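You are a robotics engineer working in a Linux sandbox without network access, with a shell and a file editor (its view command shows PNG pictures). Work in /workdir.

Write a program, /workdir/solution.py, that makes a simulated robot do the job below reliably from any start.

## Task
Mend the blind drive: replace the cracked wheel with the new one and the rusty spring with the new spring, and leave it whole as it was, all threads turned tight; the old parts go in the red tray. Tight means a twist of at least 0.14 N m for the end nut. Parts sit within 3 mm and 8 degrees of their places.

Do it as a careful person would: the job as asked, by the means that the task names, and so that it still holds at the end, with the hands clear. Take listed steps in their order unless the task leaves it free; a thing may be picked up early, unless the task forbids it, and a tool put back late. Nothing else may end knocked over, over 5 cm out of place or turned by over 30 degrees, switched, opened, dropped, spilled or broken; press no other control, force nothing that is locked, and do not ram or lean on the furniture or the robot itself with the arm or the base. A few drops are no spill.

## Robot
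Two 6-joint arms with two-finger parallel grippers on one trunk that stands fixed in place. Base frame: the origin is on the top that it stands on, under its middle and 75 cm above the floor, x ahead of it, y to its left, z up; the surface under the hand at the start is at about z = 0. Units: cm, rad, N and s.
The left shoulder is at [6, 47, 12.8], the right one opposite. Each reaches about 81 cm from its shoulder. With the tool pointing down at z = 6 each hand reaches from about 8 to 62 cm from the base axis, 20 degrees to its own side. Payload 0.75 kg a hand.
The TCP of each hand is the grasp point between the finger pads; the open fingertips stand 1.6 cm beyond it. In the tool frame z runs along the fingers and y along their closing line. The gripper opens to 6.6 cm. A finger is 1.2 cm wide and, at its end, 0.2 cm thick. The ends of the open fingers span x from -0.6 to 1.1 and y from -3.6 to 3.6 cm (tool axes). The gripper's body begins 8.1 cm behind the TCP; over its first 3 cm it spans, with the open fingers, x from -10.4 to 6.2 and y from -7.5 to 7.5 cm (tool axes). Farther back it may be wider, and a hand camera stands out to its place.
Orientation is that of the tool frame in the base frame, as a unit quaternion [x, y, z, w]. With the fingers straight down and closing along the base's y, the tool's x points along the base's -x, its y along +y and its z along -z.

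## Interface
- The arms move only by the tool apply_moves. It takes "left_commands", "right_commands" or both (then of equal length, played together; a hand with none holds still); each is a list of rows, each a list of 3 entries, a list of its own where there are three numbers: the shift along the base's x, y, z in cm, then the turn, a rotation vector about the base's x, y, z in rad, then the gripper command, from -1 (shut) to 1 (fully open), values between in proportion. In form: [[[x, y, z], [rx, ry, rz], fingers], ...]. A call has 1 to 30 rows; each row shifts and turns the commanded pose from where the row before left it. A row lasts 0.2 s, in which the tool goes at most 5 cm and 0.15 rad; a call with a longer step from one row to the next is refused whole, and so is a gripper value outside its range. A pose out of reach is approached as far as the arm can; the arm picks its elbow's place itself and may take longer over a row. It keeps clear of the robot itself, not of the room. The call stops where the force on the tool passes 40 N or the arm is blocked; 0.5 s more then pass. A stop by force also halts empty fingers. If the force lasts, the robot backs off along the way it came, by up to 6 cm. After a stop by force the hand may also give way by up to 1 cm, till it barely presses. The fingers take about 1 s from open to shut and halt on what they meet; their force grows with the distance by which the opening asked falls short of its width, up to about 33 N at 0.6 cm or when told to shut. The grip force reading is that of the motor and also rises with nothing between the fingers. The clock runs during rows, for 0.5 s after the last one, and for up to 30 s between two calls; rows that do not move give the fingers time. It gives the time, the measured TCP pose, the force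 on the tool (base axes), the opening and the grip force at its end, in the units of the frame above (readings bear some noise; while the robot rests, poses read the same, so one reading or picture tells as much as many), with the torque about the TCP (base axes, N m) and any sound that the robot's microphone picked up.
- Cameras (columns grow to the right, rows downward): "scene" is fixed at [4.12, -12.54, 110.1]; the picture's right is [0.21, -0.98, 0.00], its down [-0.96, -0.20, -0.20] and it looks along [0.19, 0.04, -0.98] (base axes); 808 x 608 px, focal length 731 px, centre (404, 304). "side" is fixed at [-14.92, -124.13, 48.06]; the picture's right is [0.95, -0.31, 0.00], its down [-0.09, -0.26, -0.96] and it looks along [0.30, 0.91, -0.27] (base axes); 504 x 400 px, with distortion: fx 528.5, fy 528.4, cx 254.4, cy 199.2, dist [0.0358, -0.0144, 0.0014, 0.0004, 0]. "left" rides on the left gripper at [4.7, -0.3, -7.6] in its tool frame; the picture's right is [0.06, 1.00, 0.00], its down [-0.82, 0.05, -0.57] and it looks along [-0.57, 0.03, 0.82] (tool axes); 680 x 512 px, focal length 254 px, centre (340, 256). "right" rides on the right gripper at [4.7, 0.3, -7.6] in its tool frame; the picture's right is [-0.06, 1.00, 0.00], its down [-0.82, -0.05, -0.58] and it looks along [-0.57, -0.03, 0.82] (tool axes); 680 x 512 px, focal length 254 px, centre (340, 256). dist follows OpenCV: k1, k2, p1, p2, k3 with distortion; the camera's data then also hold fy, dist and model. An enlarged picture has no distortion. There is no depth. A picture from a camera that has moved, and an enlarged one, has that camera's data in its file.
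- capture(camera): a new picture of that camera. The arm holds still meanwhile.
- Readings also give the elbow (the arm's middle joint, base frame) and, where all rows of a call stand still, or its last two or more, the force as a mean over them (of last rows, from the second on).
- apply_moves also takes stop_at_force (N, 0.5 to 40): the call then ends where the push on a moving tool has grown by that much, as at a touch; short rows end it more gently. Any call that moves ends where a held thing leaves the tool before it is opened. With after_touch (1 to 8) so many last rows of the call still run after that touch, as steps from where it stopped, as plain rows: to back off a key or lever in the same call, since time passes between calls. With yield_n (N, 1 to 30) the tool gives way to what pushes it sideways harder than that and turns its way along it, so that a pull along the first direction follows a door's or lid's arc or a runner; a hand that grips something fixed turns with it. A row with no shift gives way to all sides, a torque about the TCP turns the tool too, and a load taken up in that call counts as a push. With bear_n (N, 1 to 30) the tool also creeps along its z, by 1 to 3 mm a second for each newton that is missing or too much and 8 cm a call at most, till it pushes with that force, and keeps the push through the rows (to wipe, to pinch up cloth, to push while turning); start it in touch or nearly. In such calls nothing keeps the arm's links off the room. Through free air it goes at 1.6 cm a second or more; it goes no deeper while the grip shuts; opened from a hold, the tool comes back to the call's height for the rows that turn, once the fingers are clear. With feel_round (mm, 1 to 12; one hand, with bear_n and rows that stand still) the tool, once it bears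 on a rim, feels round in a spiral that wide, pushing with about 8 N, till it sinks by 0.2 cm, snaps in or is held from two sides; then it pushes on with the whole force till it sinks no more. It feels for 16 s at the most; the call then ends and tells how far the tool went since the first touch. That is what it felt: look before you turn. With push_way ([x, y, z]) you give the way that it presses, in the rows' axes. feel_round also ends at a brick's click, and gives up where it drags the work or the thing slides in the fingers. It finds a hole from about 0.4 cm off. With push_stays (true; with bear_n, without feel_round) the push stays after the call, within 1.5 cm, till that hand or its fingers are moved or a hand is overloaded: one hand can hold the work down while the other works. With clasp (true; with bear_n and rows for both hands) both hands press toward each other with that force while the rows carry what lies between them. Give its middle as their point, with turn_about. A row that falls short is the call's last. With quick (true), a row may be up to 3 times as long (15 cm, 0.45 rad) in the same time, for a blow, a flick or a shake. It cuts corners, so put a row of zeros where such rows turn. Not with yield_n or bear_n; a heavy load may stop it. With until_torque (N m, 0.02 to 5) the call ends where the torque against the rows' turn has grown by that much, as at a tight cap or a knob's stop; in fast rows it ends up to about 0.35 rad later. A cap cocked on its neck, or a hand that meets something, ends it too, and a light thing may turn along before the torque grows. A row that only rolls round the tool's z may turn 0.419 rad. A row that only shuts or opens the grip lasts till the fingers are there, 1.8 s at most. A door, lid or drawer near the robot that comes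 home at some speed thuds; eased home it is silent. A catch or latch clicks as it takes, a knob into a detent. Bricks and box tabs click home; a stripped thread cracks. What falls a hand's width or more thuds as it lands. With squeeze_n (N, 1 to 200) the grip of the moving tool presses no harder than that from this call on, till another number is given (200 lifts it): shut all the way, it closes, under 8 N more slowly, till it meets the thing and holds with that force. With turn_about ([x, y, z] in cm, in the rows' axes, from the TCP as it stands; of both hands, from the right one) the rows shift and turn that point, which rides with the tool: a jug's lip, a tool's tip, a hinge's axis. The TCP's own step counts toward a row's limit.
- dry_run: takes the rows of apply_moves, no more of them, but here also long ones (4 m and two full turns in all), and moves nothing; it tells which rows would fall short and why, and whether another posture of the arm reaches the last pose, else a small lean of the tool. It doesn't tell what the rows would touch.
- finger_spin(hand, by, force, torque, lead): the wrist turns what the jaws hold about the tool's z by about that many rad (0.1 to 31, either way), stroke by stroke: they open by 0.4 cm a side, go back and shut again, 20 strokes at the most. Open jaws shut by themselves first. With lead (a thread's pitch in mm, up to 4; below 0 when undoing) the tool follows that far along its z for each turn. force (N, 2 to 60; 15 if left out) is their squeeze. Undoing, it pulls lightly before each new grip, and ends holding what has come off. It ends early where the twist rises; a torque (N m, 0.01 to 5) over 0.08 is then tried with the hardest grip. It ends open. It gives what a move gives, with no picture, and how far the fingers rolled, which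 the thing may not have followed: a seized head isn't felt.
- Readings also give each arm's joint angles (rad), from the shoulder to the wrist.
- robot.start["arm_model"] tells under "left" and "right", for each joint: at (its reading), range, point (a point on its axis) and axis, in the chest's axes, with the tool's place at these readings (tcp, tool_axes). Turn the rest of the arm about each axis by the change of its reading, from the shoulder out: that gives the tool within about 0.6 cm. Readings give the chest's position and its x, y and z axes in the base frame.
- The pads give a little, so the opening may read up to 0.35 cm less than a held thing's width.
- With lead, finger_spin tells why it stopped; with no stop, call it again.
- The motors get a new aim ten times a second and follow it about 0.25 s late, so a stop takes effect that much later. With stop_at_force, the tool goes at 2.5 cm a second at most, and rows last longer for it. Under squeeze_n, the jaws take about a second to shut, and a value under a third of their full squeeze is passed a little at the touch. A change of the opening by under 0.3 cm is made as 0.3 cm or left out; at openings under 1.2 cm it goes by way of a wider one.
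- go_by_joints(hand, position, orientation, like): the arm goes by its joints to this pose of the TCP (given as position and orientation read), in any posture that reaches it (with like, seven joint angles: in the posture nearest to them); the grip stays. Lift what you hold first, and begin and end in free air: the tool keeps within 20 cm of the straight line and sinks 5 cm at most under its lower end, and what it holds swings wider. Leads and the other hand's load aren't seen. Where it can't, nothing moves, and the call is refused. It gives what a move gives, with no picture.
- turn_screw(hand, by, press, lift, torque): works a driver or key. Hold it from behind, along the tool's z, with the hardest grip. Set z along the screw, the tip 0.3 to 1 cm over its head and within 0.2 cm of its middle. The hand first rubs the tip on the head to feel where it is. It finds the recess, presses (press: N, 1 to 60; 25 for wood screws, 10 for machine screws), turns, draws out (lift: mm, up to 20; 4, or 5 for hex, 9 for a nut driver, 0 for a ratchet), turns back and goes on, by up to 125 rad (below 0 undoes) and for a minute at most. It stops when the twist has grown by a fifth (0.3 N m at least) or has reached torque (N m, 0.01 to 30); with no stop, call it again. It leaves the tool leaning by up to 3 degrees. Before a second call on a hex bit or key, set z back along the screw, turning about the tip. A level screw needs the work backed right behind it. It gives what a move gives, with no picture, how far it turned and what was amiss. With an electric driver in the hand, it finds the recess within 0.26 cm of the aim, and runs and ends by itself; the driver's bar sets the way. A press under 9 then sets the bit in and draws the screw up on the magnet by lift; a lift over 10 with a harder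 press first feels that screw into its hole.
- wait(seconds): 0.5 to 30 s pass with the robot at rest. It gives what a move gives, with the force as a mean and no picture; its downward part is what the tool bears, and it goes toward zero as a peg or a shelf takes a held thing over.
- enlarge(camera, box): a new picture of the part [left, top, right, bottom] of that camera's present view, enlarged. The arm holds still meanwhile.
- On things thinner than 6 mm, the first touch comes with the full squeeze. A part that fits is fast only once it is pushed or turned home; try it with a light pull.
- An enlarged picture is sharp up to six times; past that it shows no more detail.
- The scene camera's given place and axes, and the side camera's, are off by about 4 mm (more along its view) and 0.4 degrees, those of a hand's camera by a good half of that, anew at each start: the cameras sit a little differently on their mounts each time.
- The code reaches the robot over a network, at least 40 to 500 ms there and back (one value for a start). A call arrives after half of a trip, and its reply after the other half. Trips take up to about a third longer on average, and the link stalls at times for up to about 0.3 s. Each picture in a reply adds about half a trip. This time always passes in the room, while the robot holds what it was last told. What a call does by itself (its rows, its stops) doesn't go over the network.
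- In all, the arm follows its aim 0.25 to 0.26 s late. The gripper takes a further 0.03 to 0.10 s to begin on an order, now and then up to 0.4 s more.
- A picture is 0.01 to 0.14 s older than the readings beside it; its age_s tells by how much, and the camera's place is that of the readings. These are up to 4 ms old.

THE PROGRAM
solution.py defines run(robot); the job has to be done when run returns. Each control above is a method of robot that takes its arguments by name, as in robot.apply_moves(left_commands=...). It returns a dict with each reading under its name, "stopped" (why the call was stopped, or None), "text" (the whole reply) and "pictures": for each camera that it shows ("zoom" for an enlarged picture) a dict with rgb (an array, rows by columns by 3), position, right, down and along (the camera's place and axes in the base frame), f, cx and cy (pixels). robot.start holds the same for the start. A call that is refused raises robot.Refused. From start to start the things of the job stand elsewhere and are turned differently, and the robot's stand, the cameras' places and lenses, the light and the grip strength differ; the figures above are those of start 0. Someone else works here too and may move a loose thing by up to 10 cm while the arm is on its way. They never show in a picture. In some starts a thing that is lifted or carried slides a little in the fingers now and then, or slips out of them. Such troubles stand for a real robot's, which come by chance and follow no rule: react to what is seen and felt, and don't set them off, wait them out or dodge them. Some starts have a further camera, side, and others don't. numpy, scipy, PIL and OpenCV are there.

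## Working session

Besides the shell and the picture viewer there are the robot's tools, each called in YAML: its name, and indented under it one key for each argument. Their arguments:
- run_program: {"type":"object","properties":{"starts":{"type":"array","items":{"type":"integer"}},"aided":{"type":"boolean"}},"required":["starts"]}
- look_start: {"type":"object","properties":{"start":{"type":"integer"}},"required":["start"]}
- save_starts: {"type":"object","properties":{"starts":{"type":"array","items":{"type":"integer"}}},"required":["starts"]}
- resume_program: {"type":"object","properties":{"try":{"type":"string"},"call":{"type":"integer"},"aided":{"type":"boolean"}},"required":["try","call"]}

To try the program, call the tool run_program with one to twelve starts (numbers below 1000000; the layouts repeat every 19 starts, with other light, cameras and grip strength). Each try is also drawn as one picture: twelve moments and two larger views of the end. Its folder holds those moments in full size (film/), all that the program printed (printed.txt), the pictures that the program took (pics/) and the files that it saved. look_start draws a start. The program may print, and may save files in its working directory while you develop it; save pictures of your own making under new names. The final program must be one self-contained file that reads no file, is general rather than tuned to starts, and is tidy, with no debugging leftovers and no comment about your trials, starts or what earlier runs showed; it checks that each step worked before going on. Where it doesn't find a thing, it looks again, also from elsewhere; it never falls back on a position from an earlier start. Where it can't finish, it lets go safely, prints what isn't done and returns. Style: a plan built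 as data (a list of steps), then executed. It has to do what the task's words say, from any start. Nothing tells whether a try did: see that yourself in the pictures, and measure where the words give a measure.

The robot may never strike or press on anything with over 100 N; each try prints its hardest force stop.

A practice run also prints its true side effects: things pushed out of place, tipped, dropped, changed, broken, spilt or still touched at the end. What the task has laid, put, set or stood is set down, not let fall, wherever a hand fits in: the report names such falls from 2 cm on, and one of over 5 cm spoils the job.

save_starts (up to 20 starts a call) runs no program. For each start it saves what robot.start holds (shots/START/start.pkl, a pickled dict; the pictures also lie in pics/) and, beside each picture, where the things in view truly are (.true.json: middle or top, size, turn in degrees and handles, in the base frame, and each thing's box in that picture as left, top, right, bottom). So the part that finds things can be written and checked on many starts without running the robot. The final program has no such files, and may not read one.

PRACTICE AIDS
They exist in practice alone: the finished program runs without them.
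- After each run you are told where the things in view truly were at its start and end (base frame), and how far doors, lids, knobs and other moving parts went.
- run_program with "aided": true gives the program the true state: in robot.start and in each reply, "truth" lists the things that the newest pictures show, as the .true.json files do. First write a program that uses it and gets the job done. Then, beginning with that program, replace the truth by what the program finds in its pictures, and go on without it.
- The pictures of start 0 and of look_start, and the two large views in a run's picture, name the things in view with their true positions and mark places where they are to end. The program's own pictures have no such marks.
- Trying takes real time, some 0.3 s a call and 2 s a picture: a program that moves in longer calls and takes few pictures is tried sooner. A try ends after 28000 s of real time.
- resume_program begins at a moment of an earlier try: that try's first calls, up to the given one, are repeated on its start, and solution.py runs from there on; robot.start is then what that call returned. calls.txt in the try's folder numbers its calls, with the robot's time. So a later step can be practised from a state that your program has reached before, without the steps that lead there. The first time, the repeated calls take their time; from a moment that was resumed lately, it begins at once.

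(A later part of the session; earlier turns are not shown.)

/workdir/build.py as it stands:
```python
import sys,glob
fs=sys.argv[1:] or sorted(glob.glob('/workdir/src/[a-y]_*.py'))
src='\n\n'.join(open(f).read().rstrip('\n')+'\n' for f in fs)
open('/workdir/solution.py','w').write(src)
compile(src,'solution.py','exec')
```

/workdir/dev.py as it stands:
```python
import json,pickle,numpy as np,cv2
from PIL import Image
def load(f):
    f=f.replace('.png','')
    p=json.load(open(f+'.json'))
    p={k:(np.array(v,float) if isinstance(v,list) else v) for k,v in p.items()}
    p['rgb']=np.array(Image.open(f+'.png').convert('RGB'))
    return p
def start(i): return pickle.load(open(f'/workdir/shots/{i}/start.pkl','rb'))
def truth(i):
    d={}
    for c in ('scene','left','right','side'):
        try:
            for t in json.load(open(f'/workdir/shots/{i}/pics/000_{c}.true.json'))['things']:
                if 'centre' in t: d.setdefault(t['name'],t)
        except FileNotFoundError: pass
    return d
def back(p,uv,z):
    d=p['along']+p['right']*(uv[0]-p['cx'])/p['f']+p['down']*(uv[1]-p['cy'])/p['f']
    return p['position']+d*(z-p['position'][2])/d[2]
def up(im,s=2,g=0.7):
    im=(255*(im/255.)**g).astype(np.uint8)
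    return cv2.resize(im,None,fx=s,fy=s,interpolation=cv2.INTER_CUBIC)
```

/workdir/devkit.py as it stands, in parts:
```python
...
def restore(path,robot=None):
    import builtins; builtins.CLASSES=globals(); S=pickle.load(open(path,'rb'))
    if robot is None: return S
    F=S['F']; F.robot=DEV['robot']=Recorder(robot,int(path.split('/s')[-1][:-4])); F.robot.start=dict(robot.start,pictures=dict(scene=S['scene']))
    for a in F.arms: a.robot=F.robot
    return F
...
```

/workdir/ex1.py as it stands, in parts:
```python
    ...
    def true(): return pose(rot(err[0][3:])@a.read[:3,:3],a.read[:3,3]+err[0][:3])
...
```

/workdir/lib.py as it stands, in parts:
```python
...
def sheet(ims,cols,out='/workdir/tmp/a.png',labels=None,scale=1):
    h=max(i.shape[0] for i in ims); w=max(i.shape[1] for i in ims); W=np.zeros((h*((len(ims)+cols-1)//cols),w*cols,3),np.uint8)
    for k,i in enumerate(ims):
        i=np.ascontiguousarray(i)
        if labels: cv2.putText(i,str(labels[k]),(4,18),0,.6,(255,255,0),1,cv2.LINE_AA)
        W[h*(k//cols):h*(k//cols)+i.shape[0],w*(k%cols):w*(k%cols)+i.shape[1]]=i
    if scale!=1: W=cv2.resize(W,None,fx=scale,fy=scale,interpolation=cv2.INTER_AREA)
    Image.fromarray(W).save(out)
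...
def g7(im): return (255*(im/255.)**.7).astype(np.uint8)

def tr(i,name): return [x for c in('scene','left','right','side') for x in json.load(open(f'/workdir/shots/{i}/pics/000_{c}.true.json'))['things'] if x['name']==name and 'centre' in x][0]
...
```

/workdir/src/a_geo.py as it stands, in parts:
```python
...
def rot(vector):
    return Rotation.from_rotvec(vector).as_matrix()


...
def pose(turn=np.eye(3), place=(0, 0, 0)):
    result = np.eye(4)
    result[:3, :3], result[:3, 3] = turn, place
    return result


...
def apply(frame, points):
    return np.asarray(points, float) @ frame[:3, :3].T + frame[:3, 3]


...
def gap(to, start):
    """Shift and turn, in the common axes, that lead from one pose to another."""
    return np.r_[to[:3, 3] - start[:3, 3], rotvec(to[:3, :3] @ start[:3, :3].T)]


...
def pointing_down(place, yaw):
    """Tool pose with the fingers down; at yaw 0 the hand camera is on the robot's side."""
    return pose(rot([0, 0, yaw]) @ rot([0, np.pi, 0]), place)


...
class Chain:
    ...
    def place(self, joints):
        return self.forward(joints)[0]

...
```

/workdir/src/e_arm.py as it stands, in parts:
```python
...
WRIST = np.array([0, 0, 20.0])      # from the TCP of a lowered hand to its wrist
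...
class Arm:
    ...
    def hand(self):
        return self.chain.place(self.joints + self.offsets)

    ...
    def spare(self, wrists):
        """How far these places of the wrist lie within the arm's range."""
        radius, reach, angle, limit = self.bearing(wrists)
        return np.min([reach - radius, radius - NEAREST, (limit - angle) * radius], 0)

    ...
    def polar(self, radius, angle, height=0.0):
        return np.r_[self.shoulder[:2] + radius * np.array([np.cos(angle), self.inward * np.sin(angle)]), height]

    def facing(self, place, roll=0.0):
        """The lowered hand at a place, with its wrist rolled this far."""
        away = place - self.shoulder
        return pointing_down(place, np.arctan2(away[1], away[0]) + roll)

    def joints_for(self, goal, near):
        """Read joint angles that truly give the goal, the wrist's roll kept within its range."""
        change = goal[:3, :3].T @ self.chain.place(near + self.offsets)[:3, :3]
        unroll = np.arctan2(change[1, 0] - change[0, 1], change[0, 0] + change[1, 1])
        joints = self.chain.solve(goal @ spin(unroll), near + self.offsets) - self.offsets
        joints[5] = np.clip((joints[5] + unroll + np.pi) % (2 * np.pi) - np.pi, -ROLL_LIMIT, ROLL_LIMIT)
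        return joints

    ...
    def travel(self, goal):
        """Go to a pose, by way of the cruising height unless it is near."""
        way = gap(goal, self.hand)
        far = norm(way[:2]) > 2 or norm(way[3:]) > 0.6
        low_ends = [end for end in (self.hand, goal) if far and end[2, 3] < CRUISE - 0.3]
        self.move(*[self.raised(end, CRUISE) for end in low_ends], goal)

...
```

```bash
cd /workdir && cat fake.py; cat tmp/col2.py; ls shots | head -50
```

```text
# offline stand-in: fake.py start [event ...]; events: move:NAME:call:dx:dy  slip:NAME:z  slide:NAME
import sys,os,shutil,types,time; sys.path.insert(0,'/workdir')
from lib import *
rng=np.random.default_rng(int(os.environ.get('SEED',0)))
def ring(r,z,d=0,n=40):
    t=np.arange(n)*2*np.pi/n; R=r+d*np.cos(10*t); return np.c_[R*np.cos(t),R*np.sin(t),z+0*t]
def rect(x0,x1,y0,y1,z): return np.array([(x0,y0,z),(x1,y0,z),(x1,y1,z),(x0,y1,z)],float)
def loft(lo,hi,ilo=None,ihi=None):
    F=[[hi]+([ihi] if ihi is not None else []),[lo]+([ilo] if ilo is not None else [])]
    for a,b in((lo,hi),(ilo,ihi)):
        if a is not None: F+=[[np.array([a[k-1],a[k],b[k],b[k-1]])] for k in range(len(a))]
    return F
def tube(r,l,h,b=0): return loft(ring(r,l),ring(r,h),*((ring(b,l),ring(b,h)) if b else ()))
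def box(x0,x1,y0,y1,l,h): return loft(rect(x0,x1,y0,y1,l),rect(x0,x1,y0,y1,h))
MESH={WHEEL:tube(2.397,.05,1,.633)+tube(1.347,1,2.6,.633),SPRING:tube(.88,.26,1.6,.68),ADAPTER:loft(ring(1.809,0),ring(1.768,3.5),ring(1.45,0),ring(.647,3.5)),
 COLLAR:tube(1.298,.03,.85,.626),NUT:loft(ring(1.408,.085,.08,80),ring(1.313,1.415,.075,80),ring(.429,.085),ring(.429,1.4))}
COL={'cracked wheel':(150,145,105),'new wheel':(170,185,200),'rusty spring':(80,50,40),'new spring':(130,150,160),'tube adapter':(105,120,128),'brass collar':(130,120,55),'end nut':(50,58,62)}
BLOCK=[(box(-6.94,6.94,-4.94,4.94,0.06,2.13),(40,52,72)),(box(-3.587,3.587,-3.594,4.125,2.45,2.46)+box(-3.587,3.587,4.125,4.389,2.2,4.458)+box(-5.776,5.776,-.795,.795,2.42,2.428),(110,125,140)),
 (tube(2.844,2.5,3.914,2.5),(170,185,195)),(tube(.6,2.5,8.4)+tube(.42,8.4,10.17)+tube(.304,10.17,10.28),(140,155,170))]
TRAY=loft(rect(-6.5,6.5,-5,5,0),rect(-6.5,6.5,-5,5,2.2),rect(-6.1,6.1,-4.6,4.6,0),rect(-6.1,6.1,-4.6,4.6,2.2))+box(-6.1,6.1,-4.6,4.6,0,.4)
def render(cam,f,c,size,things):
    W,H=size; im=np.full((H,W,3),(130,148,166),np.float32); Z=np.full((H,W),1e9,np.float32); V=inv(cam); L=V[:3,:3]@unit(np.array([.3,.2,1.]))
    for T,faces,col in things:
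        M=V@T
        for face in faces:
            P=[apply(M,p) for p in face]
            if P[0][:,2].min()<1:
                if len(P)>1 or P[0][:,2].max()<1: continue
                Q=[]
                for a,b in zip(np.roll(P[0],1,0),P[0]):
                    if (a[2]<1)!=(b[2]<1): Q.append(a+(b-a)*(1-a[2])/(b[2]-a[2]))
                    if b[2]>=1: Q.append(b)
                P=[np.array(Q)]
            px=[c+f*p[:,:2]/p[:,2:] for p in P]; lo=np.maximum(np.floor(px[0].min(0)),0).astype(int); hi=np.minimum(np.ceil(px[0].max(0))+1,size).astype(int)
            if (hi<=lo).any(): continue
            k=len(P[0]); n=unit(np.cross(P[0][k//3]-P[0][0],P[0][2*k//3]-P[0][0])); m=np.zeros((hi[1]-lo[1],hi[0]-lo[0]),np.uint8)
            cv2.fillPoly(m,[np.round((p-lo)*16).astype(np.int32) for p in px],1,8,4)
            d=(n@P[0][0])/(n[0]*(np.arange(lo[0],hi[0])-c[0])[None]/f+n[1]*(np.arange(lo[1],hi[1])-c[1])[:,None]/f+n[2]+1e-9)
            z=Z[lo[1]:hi[1],lo[0]:hi[0]]; ok=(m>0)&(d<z)&(d>0); z[ok]=d[ok]; im[lo[1]:hi[1],lo[0]:hi[0]][ok]=np.array(col)*(.5+.5*abs(n@L))
    return im
class Fake:
    class Refused(Exception): pass
    def __init__(s,i,events):
        s.start=start(i); s.n=0; s.t=0; s.pics=0; s.events=[e.split(':') for e in events]; s.A={h:Arm(s,h) for h in('left','right')}
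        s.K={h:a.chain for h,a in s.A.items()}; s.q={h:a.joints for h,a in s.A.items()}; s.cmd={h:s.K[h].tool for h in s.K}; s.g={h:6.6 for h in s.K}; s.held={h:None for h in s.K}
        s.off={h:rng.normal(size=6)*np.radians([.6,.6,.6,2.5,2.5,2]) for h in s.K}; s.twist=0
        s.T={'block':trT(i,'blind bracket block'),'tray':trT(i,'red tray')}; s.shape={n:sh for n,sh,_,_ in PARTS}
        try: s.mat=trT(i,'green work board')
        except IndexError: s.mat=shift(28.2,-.7)@spin(np.radians(-93))
        for n,sh,_,on in PARTS:
            if on: s.T[n]=s.T['block']@shift(z=sh.seat)
            else: s.T[n]=shift(*tr(i,n)['centre'][:2],0); s.T[n][2,3]=s.support(n,s.T[n])
        if tr(i,'new wheel')['tilt']>5: s.T['new wheel']=s.T['new wheel']@pose(rot([0,-.24,0]))
        s.turned=0.
    def hand(s,h): return s.K[h].place(s.q[h]+s.off[h])
    def support(s,n,T):
        b=(inv(s.T['block'])@T)[:3,3]; r=norm(b[:2])
        if r<.3: return MAT+s.shape[n].seat+(NUT.run if n=='end nut' else 0)
        if r<1.5 and b[2]>9: return MAT+PIN_TOP
        if (abs((inv(s.T['tray'])@T)[:2,3])<(6,4.5)).all(): return 1.
        return MAT*(abs((inv(s.mat)@T)[:2,3])<(35,15)).all()
    def engaged(s): return s.turned<NUT.run/PITCH*2*np.pi
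    def step(s,h):
        K=s.K[h]; a=K.solve(s.cmd[h],s.q[h]); assert abs(a[5])<3.054 and a[2]>.1 and a[0]<1.34,(a,s.cmd[h]); old=s.q[h]
        a=K.solve(s.cmd[h]@pose(rot(rng.normal(size=3)*.002)),a)-np.array([0,-18,-8,0,-2,0])*1e-3; b=np.array([6.5,11,8,2,2,6])*1e-3
        s.q[h]=np.clip(old,a-b,a+b); s.twist=0
        if s.held[h]:
            n,G=s.held[h]; T=s.hand(h)@G; want=max(s.support(n,T),T[2,3]); d=(s.q[h]-old)[5]
            on=norm((T-s.T['block'])[:2,3])<.5
            if n=='end nut' and on and (s.engaged() or d<-.02 and T[2,3]<MAT+NUT.seat+NUT.run+.1):
                if s.turned+d<-.5: d=-.5-s.turned; s.q[h][5]=old[5]+d; s.twist=.4+min((old[5]+d-a[5])*15,.3)
                s.turned=min(s.turned+d,NUT.run/PITCH*2*np.pi+.01); s.twist=s.twist or -np.sign(d)*(.07+max(-s.turned,0)*.66); want=MAT+NUT.seat+s.turned*PITCH/2/np.pi
            if abs(want-T[2,3])>1e-6: s.q[h]=K.solve(shift(z=want-T[2,3])@K.place(s.q[h]),s.q[h])
            s.T[n]=s.hand(h)@G
            if n=='end nut' and s.engaged(): s.T[n]=shift(*s.T['block'][:2,3],want)@upright(pose(s.T[n][:3,:3]))
            for e in s.events:
                if e[0]=='slip' and e[1]==n and s.T[n][2,3]>float(e[2]) and (len(e)<4 or not on):
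                    s.events.remove(e); s.drop(h,1.5*(not on)); s.g[h]=0; print('** slip',n,s.T[n][:3,3]); return 'a held thing left the tool'
                if e[0]=='slide' and e[1]==n and s.T[n][2,3]>12: s.events.remove(e); s.held[h]=(n,shift(.1,0,.3)@pose(rot([0,.15,0]))@G); print('** slide',n)
        H=s.hand(h); assert H[2,3]>1.3,H
        P=np.vstack([apply(s.T['block'],BLOCK_POINTS),apply(s.T['tray'],TRAY_POINTS),TRUNK_POINTS]); p=apply(inv(H),P)
        if norm((H-s.T['block'])[:2,3])>1 and min(norm(p-np.clip(p,*bx),axis=1).min() for bx in gripper_boxes(s.g[h]))<1e-6: print('!! touch',h,s.n,H[:3,3])
        if norm(s.hand('left')[:3,3]-s.hand('right')[:3,3])<20: print('!! hands close',s.n)
    def drop(s,h,scatter=0):
        n,G=s.held[h]; s.held[h]=None; T=upright(s.T[n]); T[:2,3]+=rng.normal(size=2)*scatter
        if not(n=='end nut' and s.engaged()):
            z=s.support(n,T)
            if T[2,3]-z>.5: print('!! fall',n,round(T[2,3]-z,1))
            T[2,3]=z
        if norm((T-s.T['block'])[:2,3])<.3: T[:2,3]=s.T['block'][:2,3]
        s.T[n]=T
    def fingers(s,h,o):
        if s.held[h]:
            if o>s.g[h]: s.drop(h); s.g[h]=o
            return
        s.g[h]=o
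        for n,sh in s.shape.items():
            G=inv(s.hand(h))@s.T[n]
            if o<sh.width and abs(G[0,3])<.6 and abs(G[1,3])<.8 and abs(G[2,3]-sh.hold)<.4:
                if abs(G[:2,3]).max()>.25: print('!! off-centre grip',n,G[:3,3])
                G[1,3]=0; s.held[h]=(n,G); s.g[h]=sh.width
    def reply(s,stopped=None):
        s.n+=1; r=dict(stopped=stopped,text='',time_s=s.t)
        for e in list(s.events):
            if e[0]=='move' and s.n>=int(e[2]):
                s.events.remove(e); M=shift(float(e[3]),float(e[4])); print('** moved',e)
                for n in s.shape:
                    if n!=e[1] and e[1] in('block','tray') and norm((s.T[n]-s.T[e[1]])[:2,3])<5 and s.T[n][2,3]<11 and not any(x and x[0]==n for x in s.held.values()): s.T[n]=M@s.T[n]
                s.T[e[1]]=M@s.T[e[1]]
        for h in s.K:
            T=s.K[h].place(s.q[h]); q=s.q[h]
            r.update({h+'_position':T[:3,3],h+'_orientation':Rotation.from_matrix(T[:3,:3]).as_quat(),h+'_joint angles':np.insert(q*s.K[h].signs,2,0),h+'_opening':s.g[h],h+'_wrist_torque':(-T[:3,2]*s.twist).tolist(),h+'_wrist_force':[0,0,0],h+'_gripper_force':0,h+'_elbow':s.elbow(h)})
        return r
    def elbow(s,h):
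        K=s.K[h]; F=np.eye(4)
        for k in(0,1): R=rot(K.axes[k]*(s.q[h]-K.rest)[k]); F=F@pose(R,K.points[k]-R@K.points[k])
        return apply(F,K.points[2])
    def apply_moves(s,left_commands=None,right_commands=None,**k):
        assert set(k)<={'squeeze_n','until_torque'}
        for h,rows in(('left',left_commands),('right',right_commands)):
            if rows is None: continue
            assert 1<=len(rows)<=30; json.dumps(rows); s.t+=.8
            for d,w,g in rows:
                assert norm(d)<=5 and (norm(w)<=.15 or norm(w)<=.419 and norm(np.cross(w,s.cmd[h][:3,2]))<.002) and -1<=g<=1,(d,w,g)
                s.cmd[h]=pose(rot(w)@s.cmd[h][:3,:3],s.cmd[h][:3,3]+d); s.fingers(h,3.3*(g+1)); stop=s.step(h); s.t+=.2
                if s.twist>k.get('until_torque',9)+.07: stop='torque'
                if stop: s.cmd[h]=s.K[h].place(s.q[h]); return s.reply(stop)
        return s.reply()
    def go_by_joints(s,hand,position,orientation): s.cmd[hand]=pose(Rotation.from_quat(orientation).as_matrix(),position); s.step(hand); return s.reply()
    def wait(s,**k): return s.reply()
    def capture(s,camera,box=None):
        d=dict(s.start['pictures'][camera]); size=np.array(d['rgb'].shape[1::-1]); s.n+=1; s.pics+=1
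        if camera in s.K:
            T=s.K[camera].place(s.q[camera])@inv(s.A[camera].told_mount); d.update(position=T[:3,3],right=T[:3,0],down=T[:3,1],along=T[:3,2]); cam=s.hand(camera)@inv(s.A[camera].mount)
        else: cam=shift(.6,-.6)@Picture.of(d).camera
        if box:
            b=np.array(box,float); assert (b[:2]>=0).all() and (b[2:]<=size).all(); k=(size/(b[2:]-b[:2])).min(); size=np.round((b[2:]-b[:2])*k).astype(int)
            d.update(f=d['f']*k,cx=(d['cx']-b[0])*k,cy=(d['cy']-b[1])*k)
        things=[(s.mat,globals()['box'](-35,35,-15,15,0,.6),(57,83,77)),(s.T['tray'],TRAY,(115,42,40)),(np.eye(4),tube(5.5,0,5),(70,75,85))]+[(s.T['block'],m,c) for m,c in BLOCK]+[(s.T[n],MESH[sh],COL[n]) for n,sh in s.shape.items()]
        from scipy.spatial import ConvexHull
        for h,a in s.A.items():
            for B in [apply(s.hand(h),(b-b.mean(0))*.93+b.mean(0)) for b in finger_bodies(s.g[h])]+([] if h==camera else [np.vstack([p+corners((-3,)*3,(3,)*3) for p in pq]) for W in [[a.shoulder,s.elbow(h),apply(s.hand(h),(0,0,-20)),apply(s.hand(h),(0,0,-10))]] for pq in zip(W,W[1:])]):
                things.append((np.eye(4),[[B[t]] for t in ConvexHull(B).simplices],(35,38,42)))
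        im=render(cam,2*d['f'],np.array([d['cx'],d['cy']])*2-.5,size*2,things); im=cv2.resize(im,None,fx=.5,fy=.5,interpolation=cv2.INTER_AREA)
        d['rgb']=np.clip(im+rng.normal(size=im.shape),0,255).astype(np.uint8)
        return dict(pictures={camera:d,'zoom':d})
    enlarge=capture
if __name__=='__main__':
    out='/tmp/fk'+sys.argv[1]; shutil.rmtree(out,ignore_errors=True); os.makedirs(out); os.chdir(out)
    m=types.ModuleType('sol'); sys.modules['sol']=m; exec(compile(open('/workdir/solution.py').read(),'/workdir/solution.py','exec'),m.__dict__)
    f=Fake(int(sys.argv[1]),sys.argv[2:]); t0=time.time(); m.run(f)
    print('calls',f.n,'pictures',f.pics,'sim %.0f s'%f.t,'real %.0f s'%(time.time()-t0),'nut turned %.2f'%f.turned)
    print('; '.join('%s %s'%(n,(inv(f.T['tray' if n[0] in'cr' else 'block'])@f.T[n])[:3,3].round(2)) for n in f.shape))
import pickle,collections,numpy as np,glob
from PIL import Image
R=pickle.load(open('/workdir/tmp/col.pkl','rb'))
def white(rgb):
    p=rgb[::4,::4].reshape(-1,3).astype(float)+1; b=p.min(1); p=p[(b>np.percentile(b,70))&(p.max(1)<250)]
    return np.median(p/p.mean(1,keepdims=True),0)
A=collections.defaultdict(list)
for run,rows in R.items():
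    L={}
    with open(run+'/log.pkl','rb') as f:
        while True:
            try: e=pickle.load(f); L[e[0]]=e[2].get('camera')
            except EOFError: break
    W={c:white(np.array(Image.open(run+f'/pics/000_{c}.png').convert('RGB'))) for c in('left','right','scene')}
    for n,t,v,p,a,c,call in rows:
        cam=L.get(call)
        if cam: A[n,cam].append((c[0]/W[cam][0]/(c[2]/W[cam][2]),run[-4:]))
    print(run[-5:],{c:round(w[0]/w[2],2) for c,w in W.items()},{c:round(w[1]**2/w[2]/w[0],2) for c,w in W.items()})
for k in sorted(A): print(k,len(A[k]),'%.2f %s'%min(A[k]),'%.2f %s'%max(A[k]))
0
1
10
11
12
13
14
15
16
17
18
2
3
4
5
6
7
8
9
```

```bash
cd /workdir && cat > tmp/q.py <<'E'
import sys; sys.path.insert(0,'/workdir')
from lib import *
S=start(0)
for k,v in S['arm_model']['left'].items(): print(k,np.array(v).round(2).tolist())
for i in range(19):
    print(i,*['%s %s'%(n,np.round(tr(i,n)['centre'][:2],1)) for n in('blind bracket block','red tray','new wheel','new spring')])
names=set()
for c in('scene','left','right','side'):
    for x in json.load(open(f'/workdir/shots/7/pics/000_{c}.true.json'))['things']: 
        if x['name'] not in names: names.add(x['name']); print({k:v for k,v in x.items() if k in('name','centre','size','top')})
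E
python3 tmp/q.py; ls runs | tail -15; ls runs/021_start5004 | head -30; cat runs/021_start5004/printed.txt
```

```text
at [0.31, -0.06, 0.0, 1.63, -0.0, 1.6, 0.31]
range [[-3.05, 3.05], [-1.82, 1.22], [0.0, 0.0], [0.03, 3.11], [-3.05, 3.05], [-1.83, 2.2], [-3.05, 3.05]]
point [[6.0, 47.0, -4.8], [6.0, 47.0, 0.0], [6.0, 47.0, 0.0], [9.83, 45.76, 30.32], [28.85, 39.59, 30.47], [38.36, 36.5, 30.55], [38.15, 36.57, 20.08]]
axis [[0.0, 0.0, -1.0], [0.31, 0.95, 0.0], [0.0, 0.0, 0.0], [0.31, 0.95, 0.0], [-0.95, 0.31, -0.01], [0.31, 0.95, 0.0], [0.02, -0.01, 1.0]]
020_start284
020_start306
020_start327
021_start4997
021_start4998
021_start4999
021_start5000
021_start5001
021_start5002
021_start5003
021_start5004
021_start5005
021_start5006
021_start5007
021_start5008
calls.txt
film
film.png
log.pkl
pics
printed.txt
s0.pkl
s112.pkl
s125.pkl
s138.pkl
s151.pkl
s158.pkl
s161.pkl
s172.pkl
s183.pkl
s203.pkl
s213.pkl
s223.pkl
s235.pkl
s238.pkl
s242.pkl
s264.pkl
s285.pkl
s307.pkl
s331.pkl
s353.pkl
s375.pkl
s5.pkl
s6.pkl
s76.pkl
rusty spring: the left arm was stopped: stopped in row 7 (left hand): the held thing left the tool; the commanded pose is now the measured one
new wheel: it is not where it was
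new wheel: the new wheel is nowhere to be seen
new wheel: the new wheel is nowhere to be seen
new wheel: the new wheel is nowhere to be seen
new wheel: the new wheel is nowhere to be seen
new wheel: the new wheel is nowhere to be seen
new wheel: the new wheel is nowhere to be seen
new wheel: the new wheel is nowhere to be seen
gave up on the new wheel. Not done: fit the new wheel; fit the new spring; put the tube adapter back; put the brass collar back; put the end nut back; turn the end nut tight.Traceback (most recent call last):
  File "/workdir/tmp/q.py", line 4, in <module>
    for k,v in S['arm_model']['left'].items(): print(k,np.array(v).round(2).tolist())
                                                       ~~~~~~~~~~~~~~~~~^^^
numpy._core._exceptions._UFuncOutputCastingError: Cannot cast ufunc 'multiply' output from dtype('float64') to dtype('bool') with casting rule 'same_kind'
```

```bash
cd /workdir && sed -i 's/print(k,np.array(v).round(2).tolist())/pass/' tmp/q.py && python3 tmp/q.py; cat runs/021_start5004/said.txt | tail -20
```

```text
0 blind bracket block [37.3 15.5] red tray [ 19.6 -28.3] new wheel [13.9 19. ] new spring [26.2 -0.7]
1 blind bracket block [33.2  9.1] red tray [ 26.6 -11.5] new wheel [26.6 41. ] new spring [30.2 19.5]
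2 blind bracket block [35.8 11.5] red tray [ 24.4 -17.3] new wheel [24.5 36.4] new spring [37.1 25.7]
3 blind bracket block [25.2 -4. ] red tray [ 20.2 -26.7] new wheel [10.6 21.8] new spring [28.8 20.2]
4 blind bracket block [25.7 -6.5] red tray [ 24.1 -24.5] new wheel [24.4 24.1] new spring [31.4 22.8]
5 blind bracket block [27.6 -4. ] red tray [ 22.3 -30.8] new wheel [23.9 21.1] new spring [30.3 19. ]
6 blind bracket block [31.1  6.7] red tray [ 27.5 -23.8] new wheel [24.1 29. ] new spring [36.2 25.8]
7 blind bracket block [34.   9.8] red tray [ 24.7 -19.1] new wheel [11.5 27.9] new spring [33.8 29.3]
8 blind bracket block [28.1  5.5] red tray [ 27.2 -20.1] new wheel [23. 31.] new spring [37.  26.3]
9 blind bracket block [37.2  5.3] red tray [ 25.3 -21.9] new wheel [17.5 24.9] new spring [34.1 25.9]
10 blind bracket block [24.2 -8.8] red tray [ 23.2 -28.1] new wheel [16.  21.2] new spring [35.4 18.5]
11 blind bracket block [38.2  8.9] red tray [ 27.7 -22.9] new wheel [18.2 20.6] new spring [34.3 20.2]
12 blind bracket block [30.2 -4.4] red tray [ 23.8 -24.4] new wheel [17.9 24.8] new spring [35.8 25.2]
13 blind bracket block [28.4  2.1] red tray [ 18.6 -23.5] new wheel [14.3 23.8] new spring [35.2 19.4]
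14 blind bracket block [29.3  0.4] red tray [ 23.  -27.5] new wheel [15.  20.9] new spring [35.9 17.6]
15 blind bracket block [32.7  4.4] red tray [ 19.2 -26.3] new wheel [19.  25.7] new spring [28.  21.4]
16 blind bracket block [37.  15.9] red tray [ 17.5 -27.5] new wheel [24.3 24. ] new spring [32.7  6. ]
17 blind bracket block [26.6  8.3] red tray [ 27.3 -23.8] new wheel [21.7 24.6] new spring [32.1 26.1]
18 blind bracket block [28.3  4.1] red tray [ 25.9 -20.4] new wheel [17.6 27.4] new spring [38.2  9.1]
{'name': 'blind bracket block', 'centre': [34.0, 9.8, 5.8], 'size': [14.0, 10.0, 10.3]}
{'name': 'chain guard', 'centre': [34.0, 9.8, 3.9], 'size': [5.7, 5.7, 1.5]}
{'name': 'new wheel', 'centre': [11.5, 27.9, 1.3], 'size': [4.8, 4.8, 2.6]}
{'name': 'new spring', 'centre': [33.8, 29.3, 1.5], 'size': [1.8, 1.8, 1.8]}
{'name': 'tube adapter', 'centre': [34.0, 9.8, 6.5], 'size': [3.6, 3.6, 3.6]}
{'name': 'brass collar', 'centre': [34.0, 9.8, 8.8], 'size': [2.6, 2.6, 0.9]}
{'name': 'end nut', 'centre': [34.0, 9.8, 10.0], 'size': [2.9, 2.9, 1.4]}
{'name': 'cracked wheel', 'centre': [34.0, 9.8, 4.7], 'size': [4.8, 4.8, 2.6]}
{'name': 'red tray', 'top': [24.7, -19.1, 1.0], 'size': [12.2, 9.2]}
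{'name': 'green work board', 'centre': [32.8, 8.6, 0.3], 'size': [72.0, 30.0, 0.6]}
{'name': 'square bowl', 'centre': [47.0, 61.3, 17.1], 'size': [9.4, 9.4, 4.4]}
{'name': 'blind drive leaflet', 'centre': [62.7, 12.0, 13.3], 'size': [42.0, 19.3, 26.5]}
{'name': 'wire rack', 'centre': [49.6, 69.8, 8.6], 'size': [33.0, 21.1, 17.1]}
[112 195s] tube adapter pin -> table
[125 217s] tube adapter hand -> table
[138 238s] rusty spring pin -> tray
[151 258s] rusty spring hand -> tray
[158 273s] rusty spring unknown -> tray
[161 278s] rusty spring table -> tray
[172 300s] rusty spring hand -> tray
[183 316s] cracked wheel pin -> tray
[203 355s] cracked wheel hand -> tray
[213 369s] cracked wheel table -> tray
[223 391s] cracked wheel hand -> tray
[235 408s] new wheel unknown -> pin
[238 413s] new wheel table -> pin
[242 424s] new wheel unknown -> pin
[264 460s] new wheel unknown -> pin
[285 494s] new wheel unknown -> pin
[307 529s] new wheel unknown -> pin
[331 565s] new wheel unknown -> pin
[353 600s] new wheel unknown -> pin
[375 634s] new wheel unknown -> pin
```

View /workdir/runs/021_start5004/film.png

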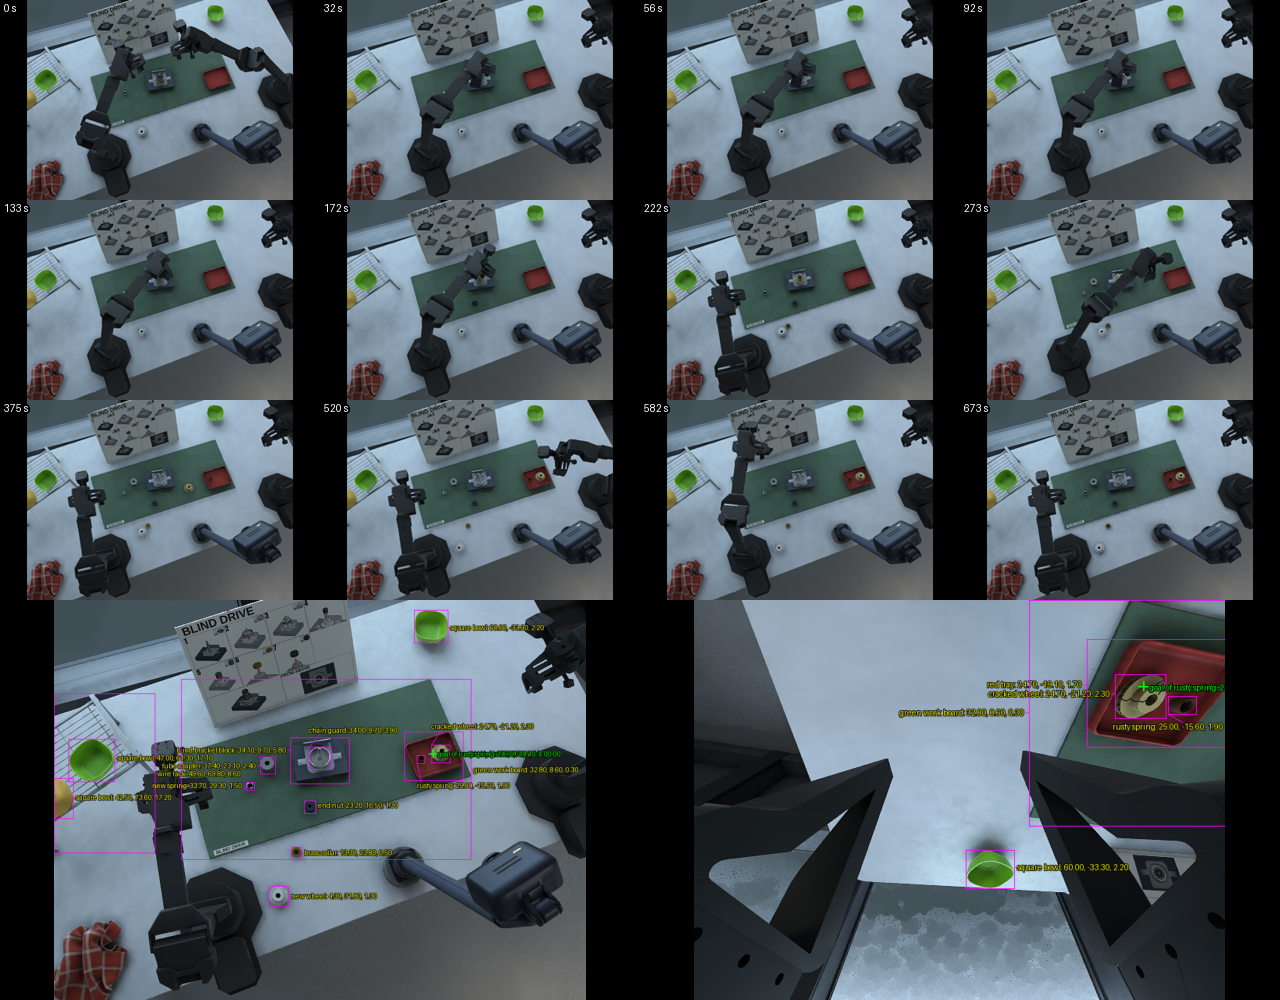

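```bash
cd /workdir && cat > tmp/probe.py <<'E'
def run(robot):
    F=restore('/workdir/runs/021_start5004/s242.pkl',robot); a=F.arms[0]
    print(a.hand.round(2),a.joints)
    for p in [(4.3,31.8,3),(8,30,3),(1,25,3),(15,38,3),(17,45,3)]:
      for lean in (0,0.3,0.5,0.7,0.9):
        best=None
        for az in np.arange(24)*np.pi/12:
            T=pointing_down(p,az)@pose(rot([0,lean,0])); sp=a.spare(apply(T,-WRIST))
            if best is None or sp>best[0]: best=sp,T,az
        sp,T,az=best
        g=gap(T,a.chain.place(a.joints))
        r=robot.dry_run(left_commands=[[g[:3].tolist(),g[3:].tolist(),1]])
        print(p,lean,'spare %.1f az %.2f'%(sp,az),r['text'][:400].replace('\n',' '))
E
python3 build.py src/[a-y]_*.py devkit.py tmp/probe.py; python3 - <<'E'
import sys; sys.path.insert(0,'/workdir')
from lib import *
ims=[]
for i in range(19):
    S=start(i)
    if 'side' in S['pictures']:
        ims.append(cv2.resize(g7(S['pictures']['side']['rgb']),None,fx=1.3,fy=1.3))
print(len(ims)); sheet(ims[:4],2)
E
```

```text
19
```

resume_program:
  try: "021_start5004"
  call: 242

```text
start 5004: the program ran to its end; ended at 429 s after 25 calls; force stops 0; side effects: none; picture: runs/022_start5004/film.png
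truly, at the start (base frame, cm): blind bracket block middle [34.0, 9.8, 5.8], turned -101.0 degrees; chain guard middle [34.0, 9.8, 3.9], turned -101.0 degrees; new wheel middle [11.4, 27.9, 1.3], turned 134.0 degrees; new spring middle [33.8, 29.3, 1.5], turned -155.0 degrees; tube adapter middle [34.0, 9.8, 6.5], turned -101.0 degrees; brass collar middle [34.0, 9.8, 8.8], turned -101.0 degrees; end nut middle [34.0, 9.8, 10.0], turned -101.0 degrees; cracked wheel middle [34.0, 9.8, 4.7], turned -101.0 degrees; red tray top [24.7, -19.1, 1.0], turned -92.0 degrees; green work board middle [32.8, 8.6, 0.3], turned -92.0 degrees; red tray middle [24.7, -19.1, 1.7], turned -92.0 degrees; blind drive leaflet middle [62.7, 12.0, 13.3], turned -90.0 degrees; square bowl middle [47.0, 61.3, 17.1], turned -60.0 degrees; square bowl middle [60.0, -33.3, 2.2], turned -117.0 degrees
truly, at the end (base frame, cm): blind bracket block middle [34.1, 9.7, 5.8], turned -100.0 degrees; chain guard middle [34.0, 9.7, 3.9], turned -100.0 degrees; new wheel middle [4.3, 31.8, 1.3], turned 142.0 degrees; new spring middle [33.7, 29.3, 1.5], turned -155.0 degrees; tube adapter middle [37.4, 23.1, 2.4], turned -88.0 degrees; brass collar middle [13.3, 23.8, 0.5], turned -115.0 degrees; end nut middle [23.2, 16.5, 1.3], turned -94.0 degrees; cracked wheel middle [24.7, -21.2, 2.3], turned -112.0 degrees; rusty spring middle [25.0, -15.6, 1.9], turned -120.0 degrees; red tray top [24.7, -19.1, 1.0], turned -92.0 degrees; red tray middle [24.7, -19.1, 1.7], turned -92.0 degrees; green work board middle [32.8, 8.6, 0.3], turned -92.0 degrees; square bowl middle [60.0, -33.3, 2.2], turned -117.0 degrees
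 last pose from here)
(1, 25, 3) 0.3 spare -5.6 az 0.26 left hand would fall short: row 1 (row 1: the arm would meet the robot's body; short by 10.6 cm and 0.524 rad; no clear posture reaches the last pose from here; it does with the tool turned by [-0.07, 0.244, 0.0] rad about the base axes)
(1, 25, 3) 0.5 spare -1.9 az 0.26 left hand would fall short: row 1 (row 1: the arm would meet the robot's body; short by 2.5 cm and 0.122 rad; no clear posture reaches the last pose from here; it does with the tool turned by [-0.209, 0.14, 0.087] rad about the base axes)
(1, 25, 3) 0.7 spare 1.4 az 0.26 every row is in reach
(1, 25, 3) 0.9 spare 3.7 az 0.00 every row is in reach
(15, 38, 3) 0 spare -5.8 az 2.09 left hand would fall short: row 1 (row 1: the arm would meet the robot's body; short by 2.4 cm and 0.384 rad; no clear posture reaches the last pose from here; it does with the tool turned by [0.07, 0.244, 0.0] rad about the base axes)
(15, 38, 3) 0.3 spare 0.2 az 5.50 every row is in reach
(15, 38, 3) 0.5 spare 3.8 az 5.50 every row is in reach
(15, 38, 3) 0.7 spare 7.1 az 5.50 left hand would fall short: row 1 (row 1: the arm would meet the robot's body; short by 1.7 cm and 0.052 rad; another posture of the arm reaches the last pose)
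(15, 38, 3) 0.9 spare 9.9 az 5.50 left hand would fall short: row 1 (row 1: the arm would meet the robot's body; short by 2.5 cm and 0.122 rad; no clear posture reaches the last pose from here; it does with the tool turned by [0.209, 0.052, -0.14] rad about the base axes)
(17, 45, 3) 0 spare -7.3 az 2.62 left hand would fall short: row 1 (row 1: the arm would meet the robot's body; short by 10.1 cm and 1.449 rad; no clear posture reaches the last pose from here)
(17, 45, 3) 0.3 spare -1.4 az 6.02 left hand would fall short: row 1 (row 1: the arm would meet the robot's body; short by 10.3 cm and 0.175 rad; no clear posture reaches the last pose from here)
(17, 45, 3) 0.5 spare 2.3 az 6.02 left hand would fall short: row 1 (row 1: the arm would meet the robot's body; short by 10.3 cm and 0.227 rad; no clear posture reaches the last pose from here)
(17, 45, 3) 0.7 spare 5.6 az 6.02 left hand would fall short: row 1 (row 1: the arm would meet the robot's body; short by 10.3 cm and 0.314 rad; no clear posture reaches the last pose from here)
(17, 45, 3) 0.9 spare 8.3 az 6.02 left hand would fall short: row 1 (row 1: the arm would meet the robot's body; short by 10.5 cm and 0.401 rad; no clear posture reaches the last pose from here)
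```

View /workdir/tmp/a.png

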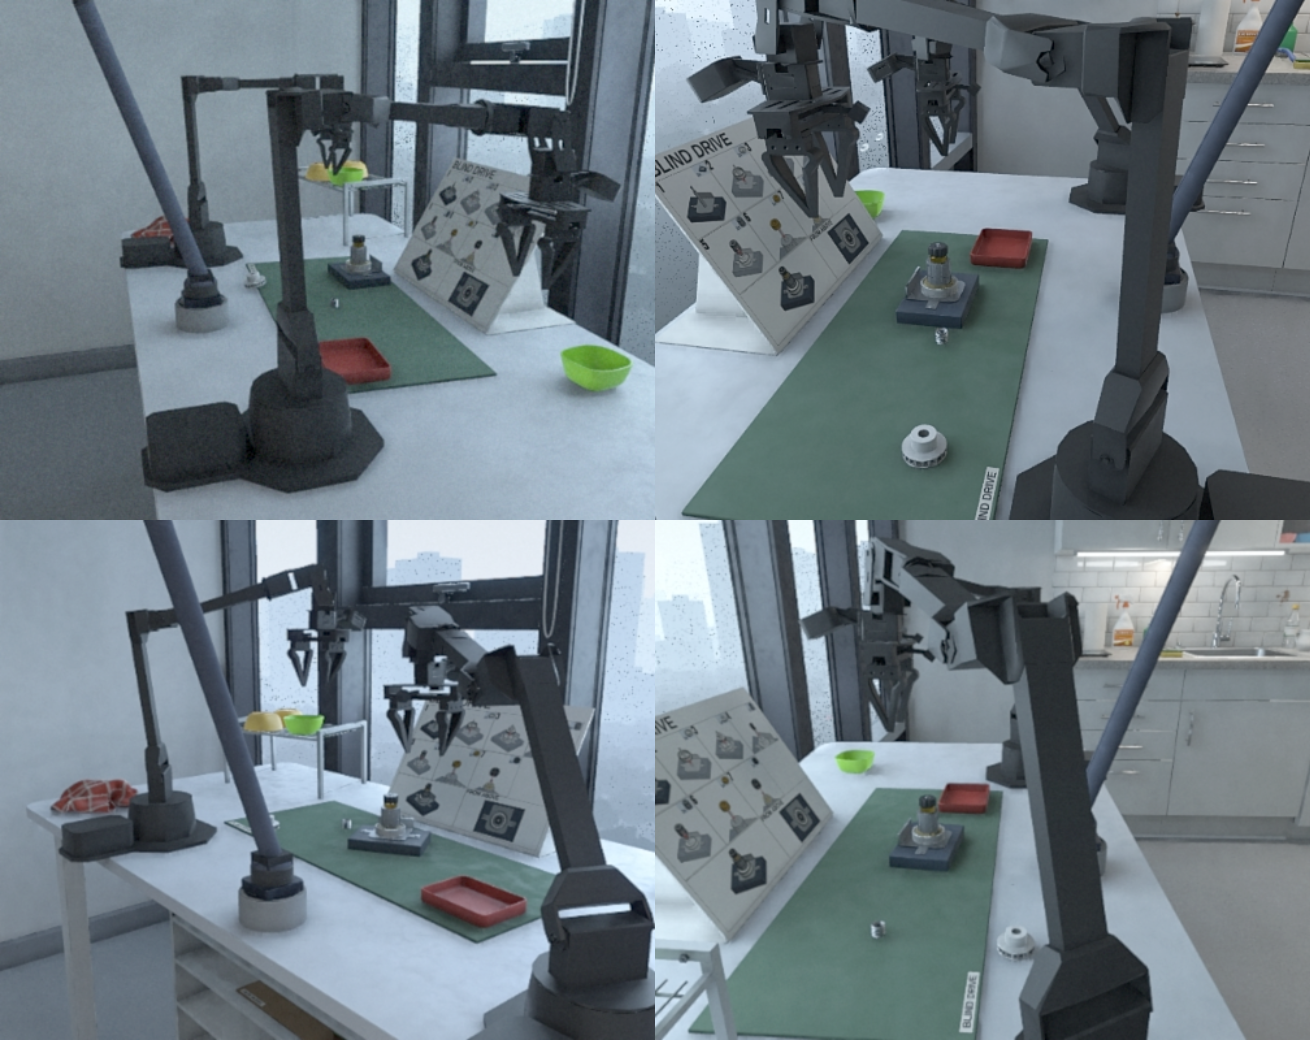

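```bash
cd /workdir && cut -c1-260 runs/022_start5004/printed.txt; grep -n "1.337\|1\.33" -r tmp/*.py ex*.py 2>/dev/null | head
```

```text
[[-0.86  0.5  -0.12 11.15]
 [ 0.49  0.87  0.09 28.54]
 [ 0.15  0.01 -0.99 16.56]
 [ 0.    0.    0.    1.  ]] [ 1.22 -0.45  2.22  0.04  1.5   0.64]
(4.3, 31.8, 3) 0 spare -6.8 az 4.19 left hand would fall short: row 1 (row 1: the arm would meet the robot's body; short by 10.8 cm and 1.047 rad; no clear posture reaches the last pose from here; it does with the tool turned by [0.262, 0.454, -0.017] rad abou
(4.3, 31.8, 3) 0.3 spare -1.5 az 6.02 left hand would fall short: row 1 (row 1: the arm would meet the robot's body; short by 2.6 cm and 0.052 rad; no clear posture reaches the last pose from here; it does with the tool turned by [0.436, 0.262, -0.105] rad abo
(4.3, 31.8, 3) 0.5 spare 0.7 az 6.02 left hand would fall short: row 1 (row 1: the arm would meet the robot's body; short by 2.1 cm and 0.07 rad; no clear posture reaches the last pose from here; it does with the tool turned by [0.209, 0.14, -0.087] rad about 
(4.3, 31.8, 3) 0.7 spare 2.9 az 6.02 left hand would fall short: row 1 (row 1: the arm would meet the robot's body; short by 1.6 cm and 0.07 rad; no clear posture reaches the last pose from here; it does with the tool turned by [0.07, 0.262, 0.0] rad about the
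(4.3, 31.8, 3) 0.9 spare 5.0 az 6.02 left hand would fall short: row 1 (row 1: the arm would meet the robot's body; short by 0.7 cm and 0.035 rad; no clear posture reaches the last pose from here; it does with the tool turned by [0.07, 0.262, 0.0] rad about th
(8, 30, 3) 0 spare -3.5 az 2.36 left hand would fall short: row 1 (row 1: the arm would meet the robot's body; short by 4.8 cm and 0.995 rad; no clear posture reaches the last pose from here; it does with the tool turned by [-0.192, 0.192, 0.0] rad about the b
(8, 30, 3) 0.3 spare 1.6 az 6.02 every row is in reach
(8, 30, 3) 0.5 spare 4.0 az 6.02 every row is in reach
(8, 30, 3) 0.7 spare 6.5 az 6.02 every row is in reach
(8, 30, 3) 0.9 spare 8.7 az 6.02 every row is in reach
(1, 25, 3) 0 spare -11.9 az 2.36 left hand would fall short: row 1 (row 1: the arm would meet the robot's body; short by 13.3 cm and 2.182 rad; no clear posture reaches the last pose from here)
(1, 25, 3) 0.3 spare -5.6 az 0.26 left hand would fall short: row 1 (row 1: the arm would meet the robot's body; short by 10.6 cm and 0.524 rad; no clear posture reaches the last pose from here; it does with the tool turned by [-0.07, 0.244, 0.0] rad about the
(1, 25, 3) 0.5 spare -1.9 az 0.26 left hand would fall short: row 1 (row 1: the arm would meet the robot's body; short by 2.5 cm and 0.122 rad; no clear posture reaches the last pose from here; it does with the tool turned by [-0.209, 0.14, 0.087] rad about th
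(1, 25, 3) 0.7 spare 1.4 az 0.26 every row is in reach
(1, 25, 3) 0.9 spare 3.7 az 0.00 every row is in reach
(15, 38, 3) 0 spare -5.8 az 2.09 left hand would fall short: row 1 (row 1: the arm would meet the robot's body; short by 2.4 cm and 0.384 rad; no clear posture reaches the last pose from here; it does with the tool turned by [0.07, 0.244, 0.0] rad about the ba
(15, 38, 3) 0.3 spare 0.2 az 5.50 every row is in reach
(15, 38, 3) 0.5 spare 3.8 az 5.50 every row is in reach
(15, 38, 3) 0.7 spare 7.1 az 5.50 left hand would fall short: row 1 (row 1: the arm would meet the robot's body; short by 1.7 cm and 0.052 rad; another posture of the arm reaches the last pose)
(15, 38, 3) 0.9 spare 9.9 az 5.50 left hand would fall short: row 1 (row 1: the arm would meet the robot's body; short by 2.5 cm and 0.122 rad; no clear posture reaches the last pose from here; it does with the tool turned by [0.209, 0.052, -0.14] rad about th
(17, 45, 3) 0 spare -7.3 az 2.62 left hand would fall short: row 1 (row 1: the arm would meet the robot's body; short by 10.1 cm and 1.449 rad; no clear posture reaches the last pose from here)
(17, 45, 3) 0.3 spare -1.4 az 6.02 left hand would fall short: row 1 (row 1: the arm would meet the robot's body; short by 10.3 cm and 0.175 rad; no clear posture reaches the last pose from here)
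(17, 45, 3) 0.5 spare 2.3 az 6.02 left hand would fall short: row 1 (row 1: the arm would meet the robot's body; short by 10.3 cm and 0.227 rad; no clear posture reaches the last pose from here)
(17, 45, 3) 0.7 spare 5.6 az 6.02 left hand would fall short: row 1 (row 1: the arm would meet the robot's body; short by 10.3 cm and 0.314 rad; no clear posture reaches the last pose from here)
(17, 45, 3) 0.9 spare 8.3 az 6.02 left hand would fall short: row 1 (row 1: the arm would meet the robot's body; short by 10.5 cm and 0.401 rad; no clear posture reaches the last pose from here)
tmp/t7.py:9: nut=dict(c=[[.43,1.4]],l=[[1.33,1.4,.07,0],[1.35,0.03,.08,0]],solids=[(1.25,0,1.4,.43)],fl=[]),
```

```bash
cd /workdir && cat > tmp/probe.py <<'E'
def run(robot):
    F=restore('/workdir/runs/021_start5004/s242.pkl',robot); a=F.arms[0]
    a.travel(a.facing(a.polar(27,0.9,20))); a.offsets=0*a.offsets
    rng=np.random.default_rng(0); out=[]
    while len(out)<1500:
        p=np.array([rng.uniform(-2,24),rng.uniform(12,50),rng.choice([2.5,3.5,3.5,8,16])])
        if norm(p[:2]-a.shoulder[:2])<11: continue
        lean=rng.uniform(-.9,.9); T=pointing_down(p,rng.uniform(-np.pi,np.pi))@pose(rot([0,lean,0]))
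        sp=a.spare(apply(T,-WRIST))
        if not -7<sp<7: continue
        q=a.joints_for(T,a.joints)
        if norm(gap(a.chain.place(q),T))>1e-3: continue
        fr=[a.chain.place(j) for j in np.linspace(a.aim,q,7)]
        rows=[[g[:3].tolist(),g[3:].tolist(),.3] for g in [gap(b,c) for c,b in zip(fr,fr[1:])]]
        try: r=robot.dry_run(left_commands=rows)
        except robot.Refused as e: print(e); continue
        if not out: print({k:v for k,v in r.items() if k!='pictures'})
        out.append((T,q,sp,r['text'],a.aim))
    pickle.dump(out,open('probe.pkl','wb'))
E
python3 build.py src/[a-y]_*.py devkit.py tmp/probe.py
```

```text
(no output)
```

resume_program:
  try: "021_start5004"
  call: 242

```text
start 5004: the program ran to its end; ended at 773 s after 1501 calls; force stops 0; side effects: none; picture: runs/023_start5004/film.png
truly, at the start (base frame, cm): blind bracket block middle [34.0, 9.8, 5.8], turned -101.0 degrees; chain guard middle [34.0, 9.8, 3.9], turned -101.0 degrees; new wheel middle [11.4, 27.9, 1.3], turned 134.0 degrees; new spring middle [33.8, 29.3, 1.5], turned -155.0 degrees; tube adapter middle [34.0, 9.8, 6.5], turned -101.0 degrees; brass collar middle [34.0, 9.8, 8.8], turned -101.0 degrees; end nut middle [34.0, 9.8, 10.0], turned -101.0 degrees; cracked wheel middle [34.0, 9.8, 4.7], turned -101.0 degrees; red tray top [24.7, -19.1, 1.0], turned -92.0 degrees; green work board middle [32.8, 8.6, 0.3], turned -92.0 degrees; red tray middle [24.7, -19.1, 1.7], turned -92.0 degrees; blind drive leaflet middle [62.7, 12.0, 13.3], turned -90.0 degrees; square bowl middle [47.0, 61.3, 17.1], turned -60.0 degrees; square bowl middle [60.0, -33.3, 2.2], turned -117.0 degrees
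truly, at the end (base frame, cm): blind bracket block middle [34.1, 9.7, 5.8], turned -100.0 degrees; chain guard middle [34.0, 9.7, 3.9], turned -100.0 degrees; new wheel middle [4.3, 31.8, 1.3], turned 142.0 degrees; new spring middle [33.7, 29.3, 1.5], turned -155.0 degrees; tube adapter middle [37.4, 23.1, 2.4], turned -88.0 degrees; brass collar middle [13.3, 23.8, 0.5], turned -115.0 degrees; end nut middle [23.2, 16.5, 1.3], turned -94.0 degrees; cracked wheel middle [24.7, -21.2, 2.3], turned -112.0 degrees; rusty spring middle [25.0, -15.6, 1.9], turned -120.0 degrees; red tray top [24.7, -19.1, 1.0], turned -92.0 degrees; green work board middle [32.8, 8.6, 0.3], turned -92.0 degrees; red tray middle [24.7, -19.1, 1.7], turned -92.0 degrees; square bowl middle [60.0, -33.3, 2.2], turned -117.0 degrees; square bowl middle [47.0, 61.3, 17.1], turned -60.0 degrees; blind drive leaflet middle [62.7, 12.0, 13.3], turned -90.0 degrees
{'stopped': None, 'text': 'every row is in reach', 'every row is in reach': ''}
```

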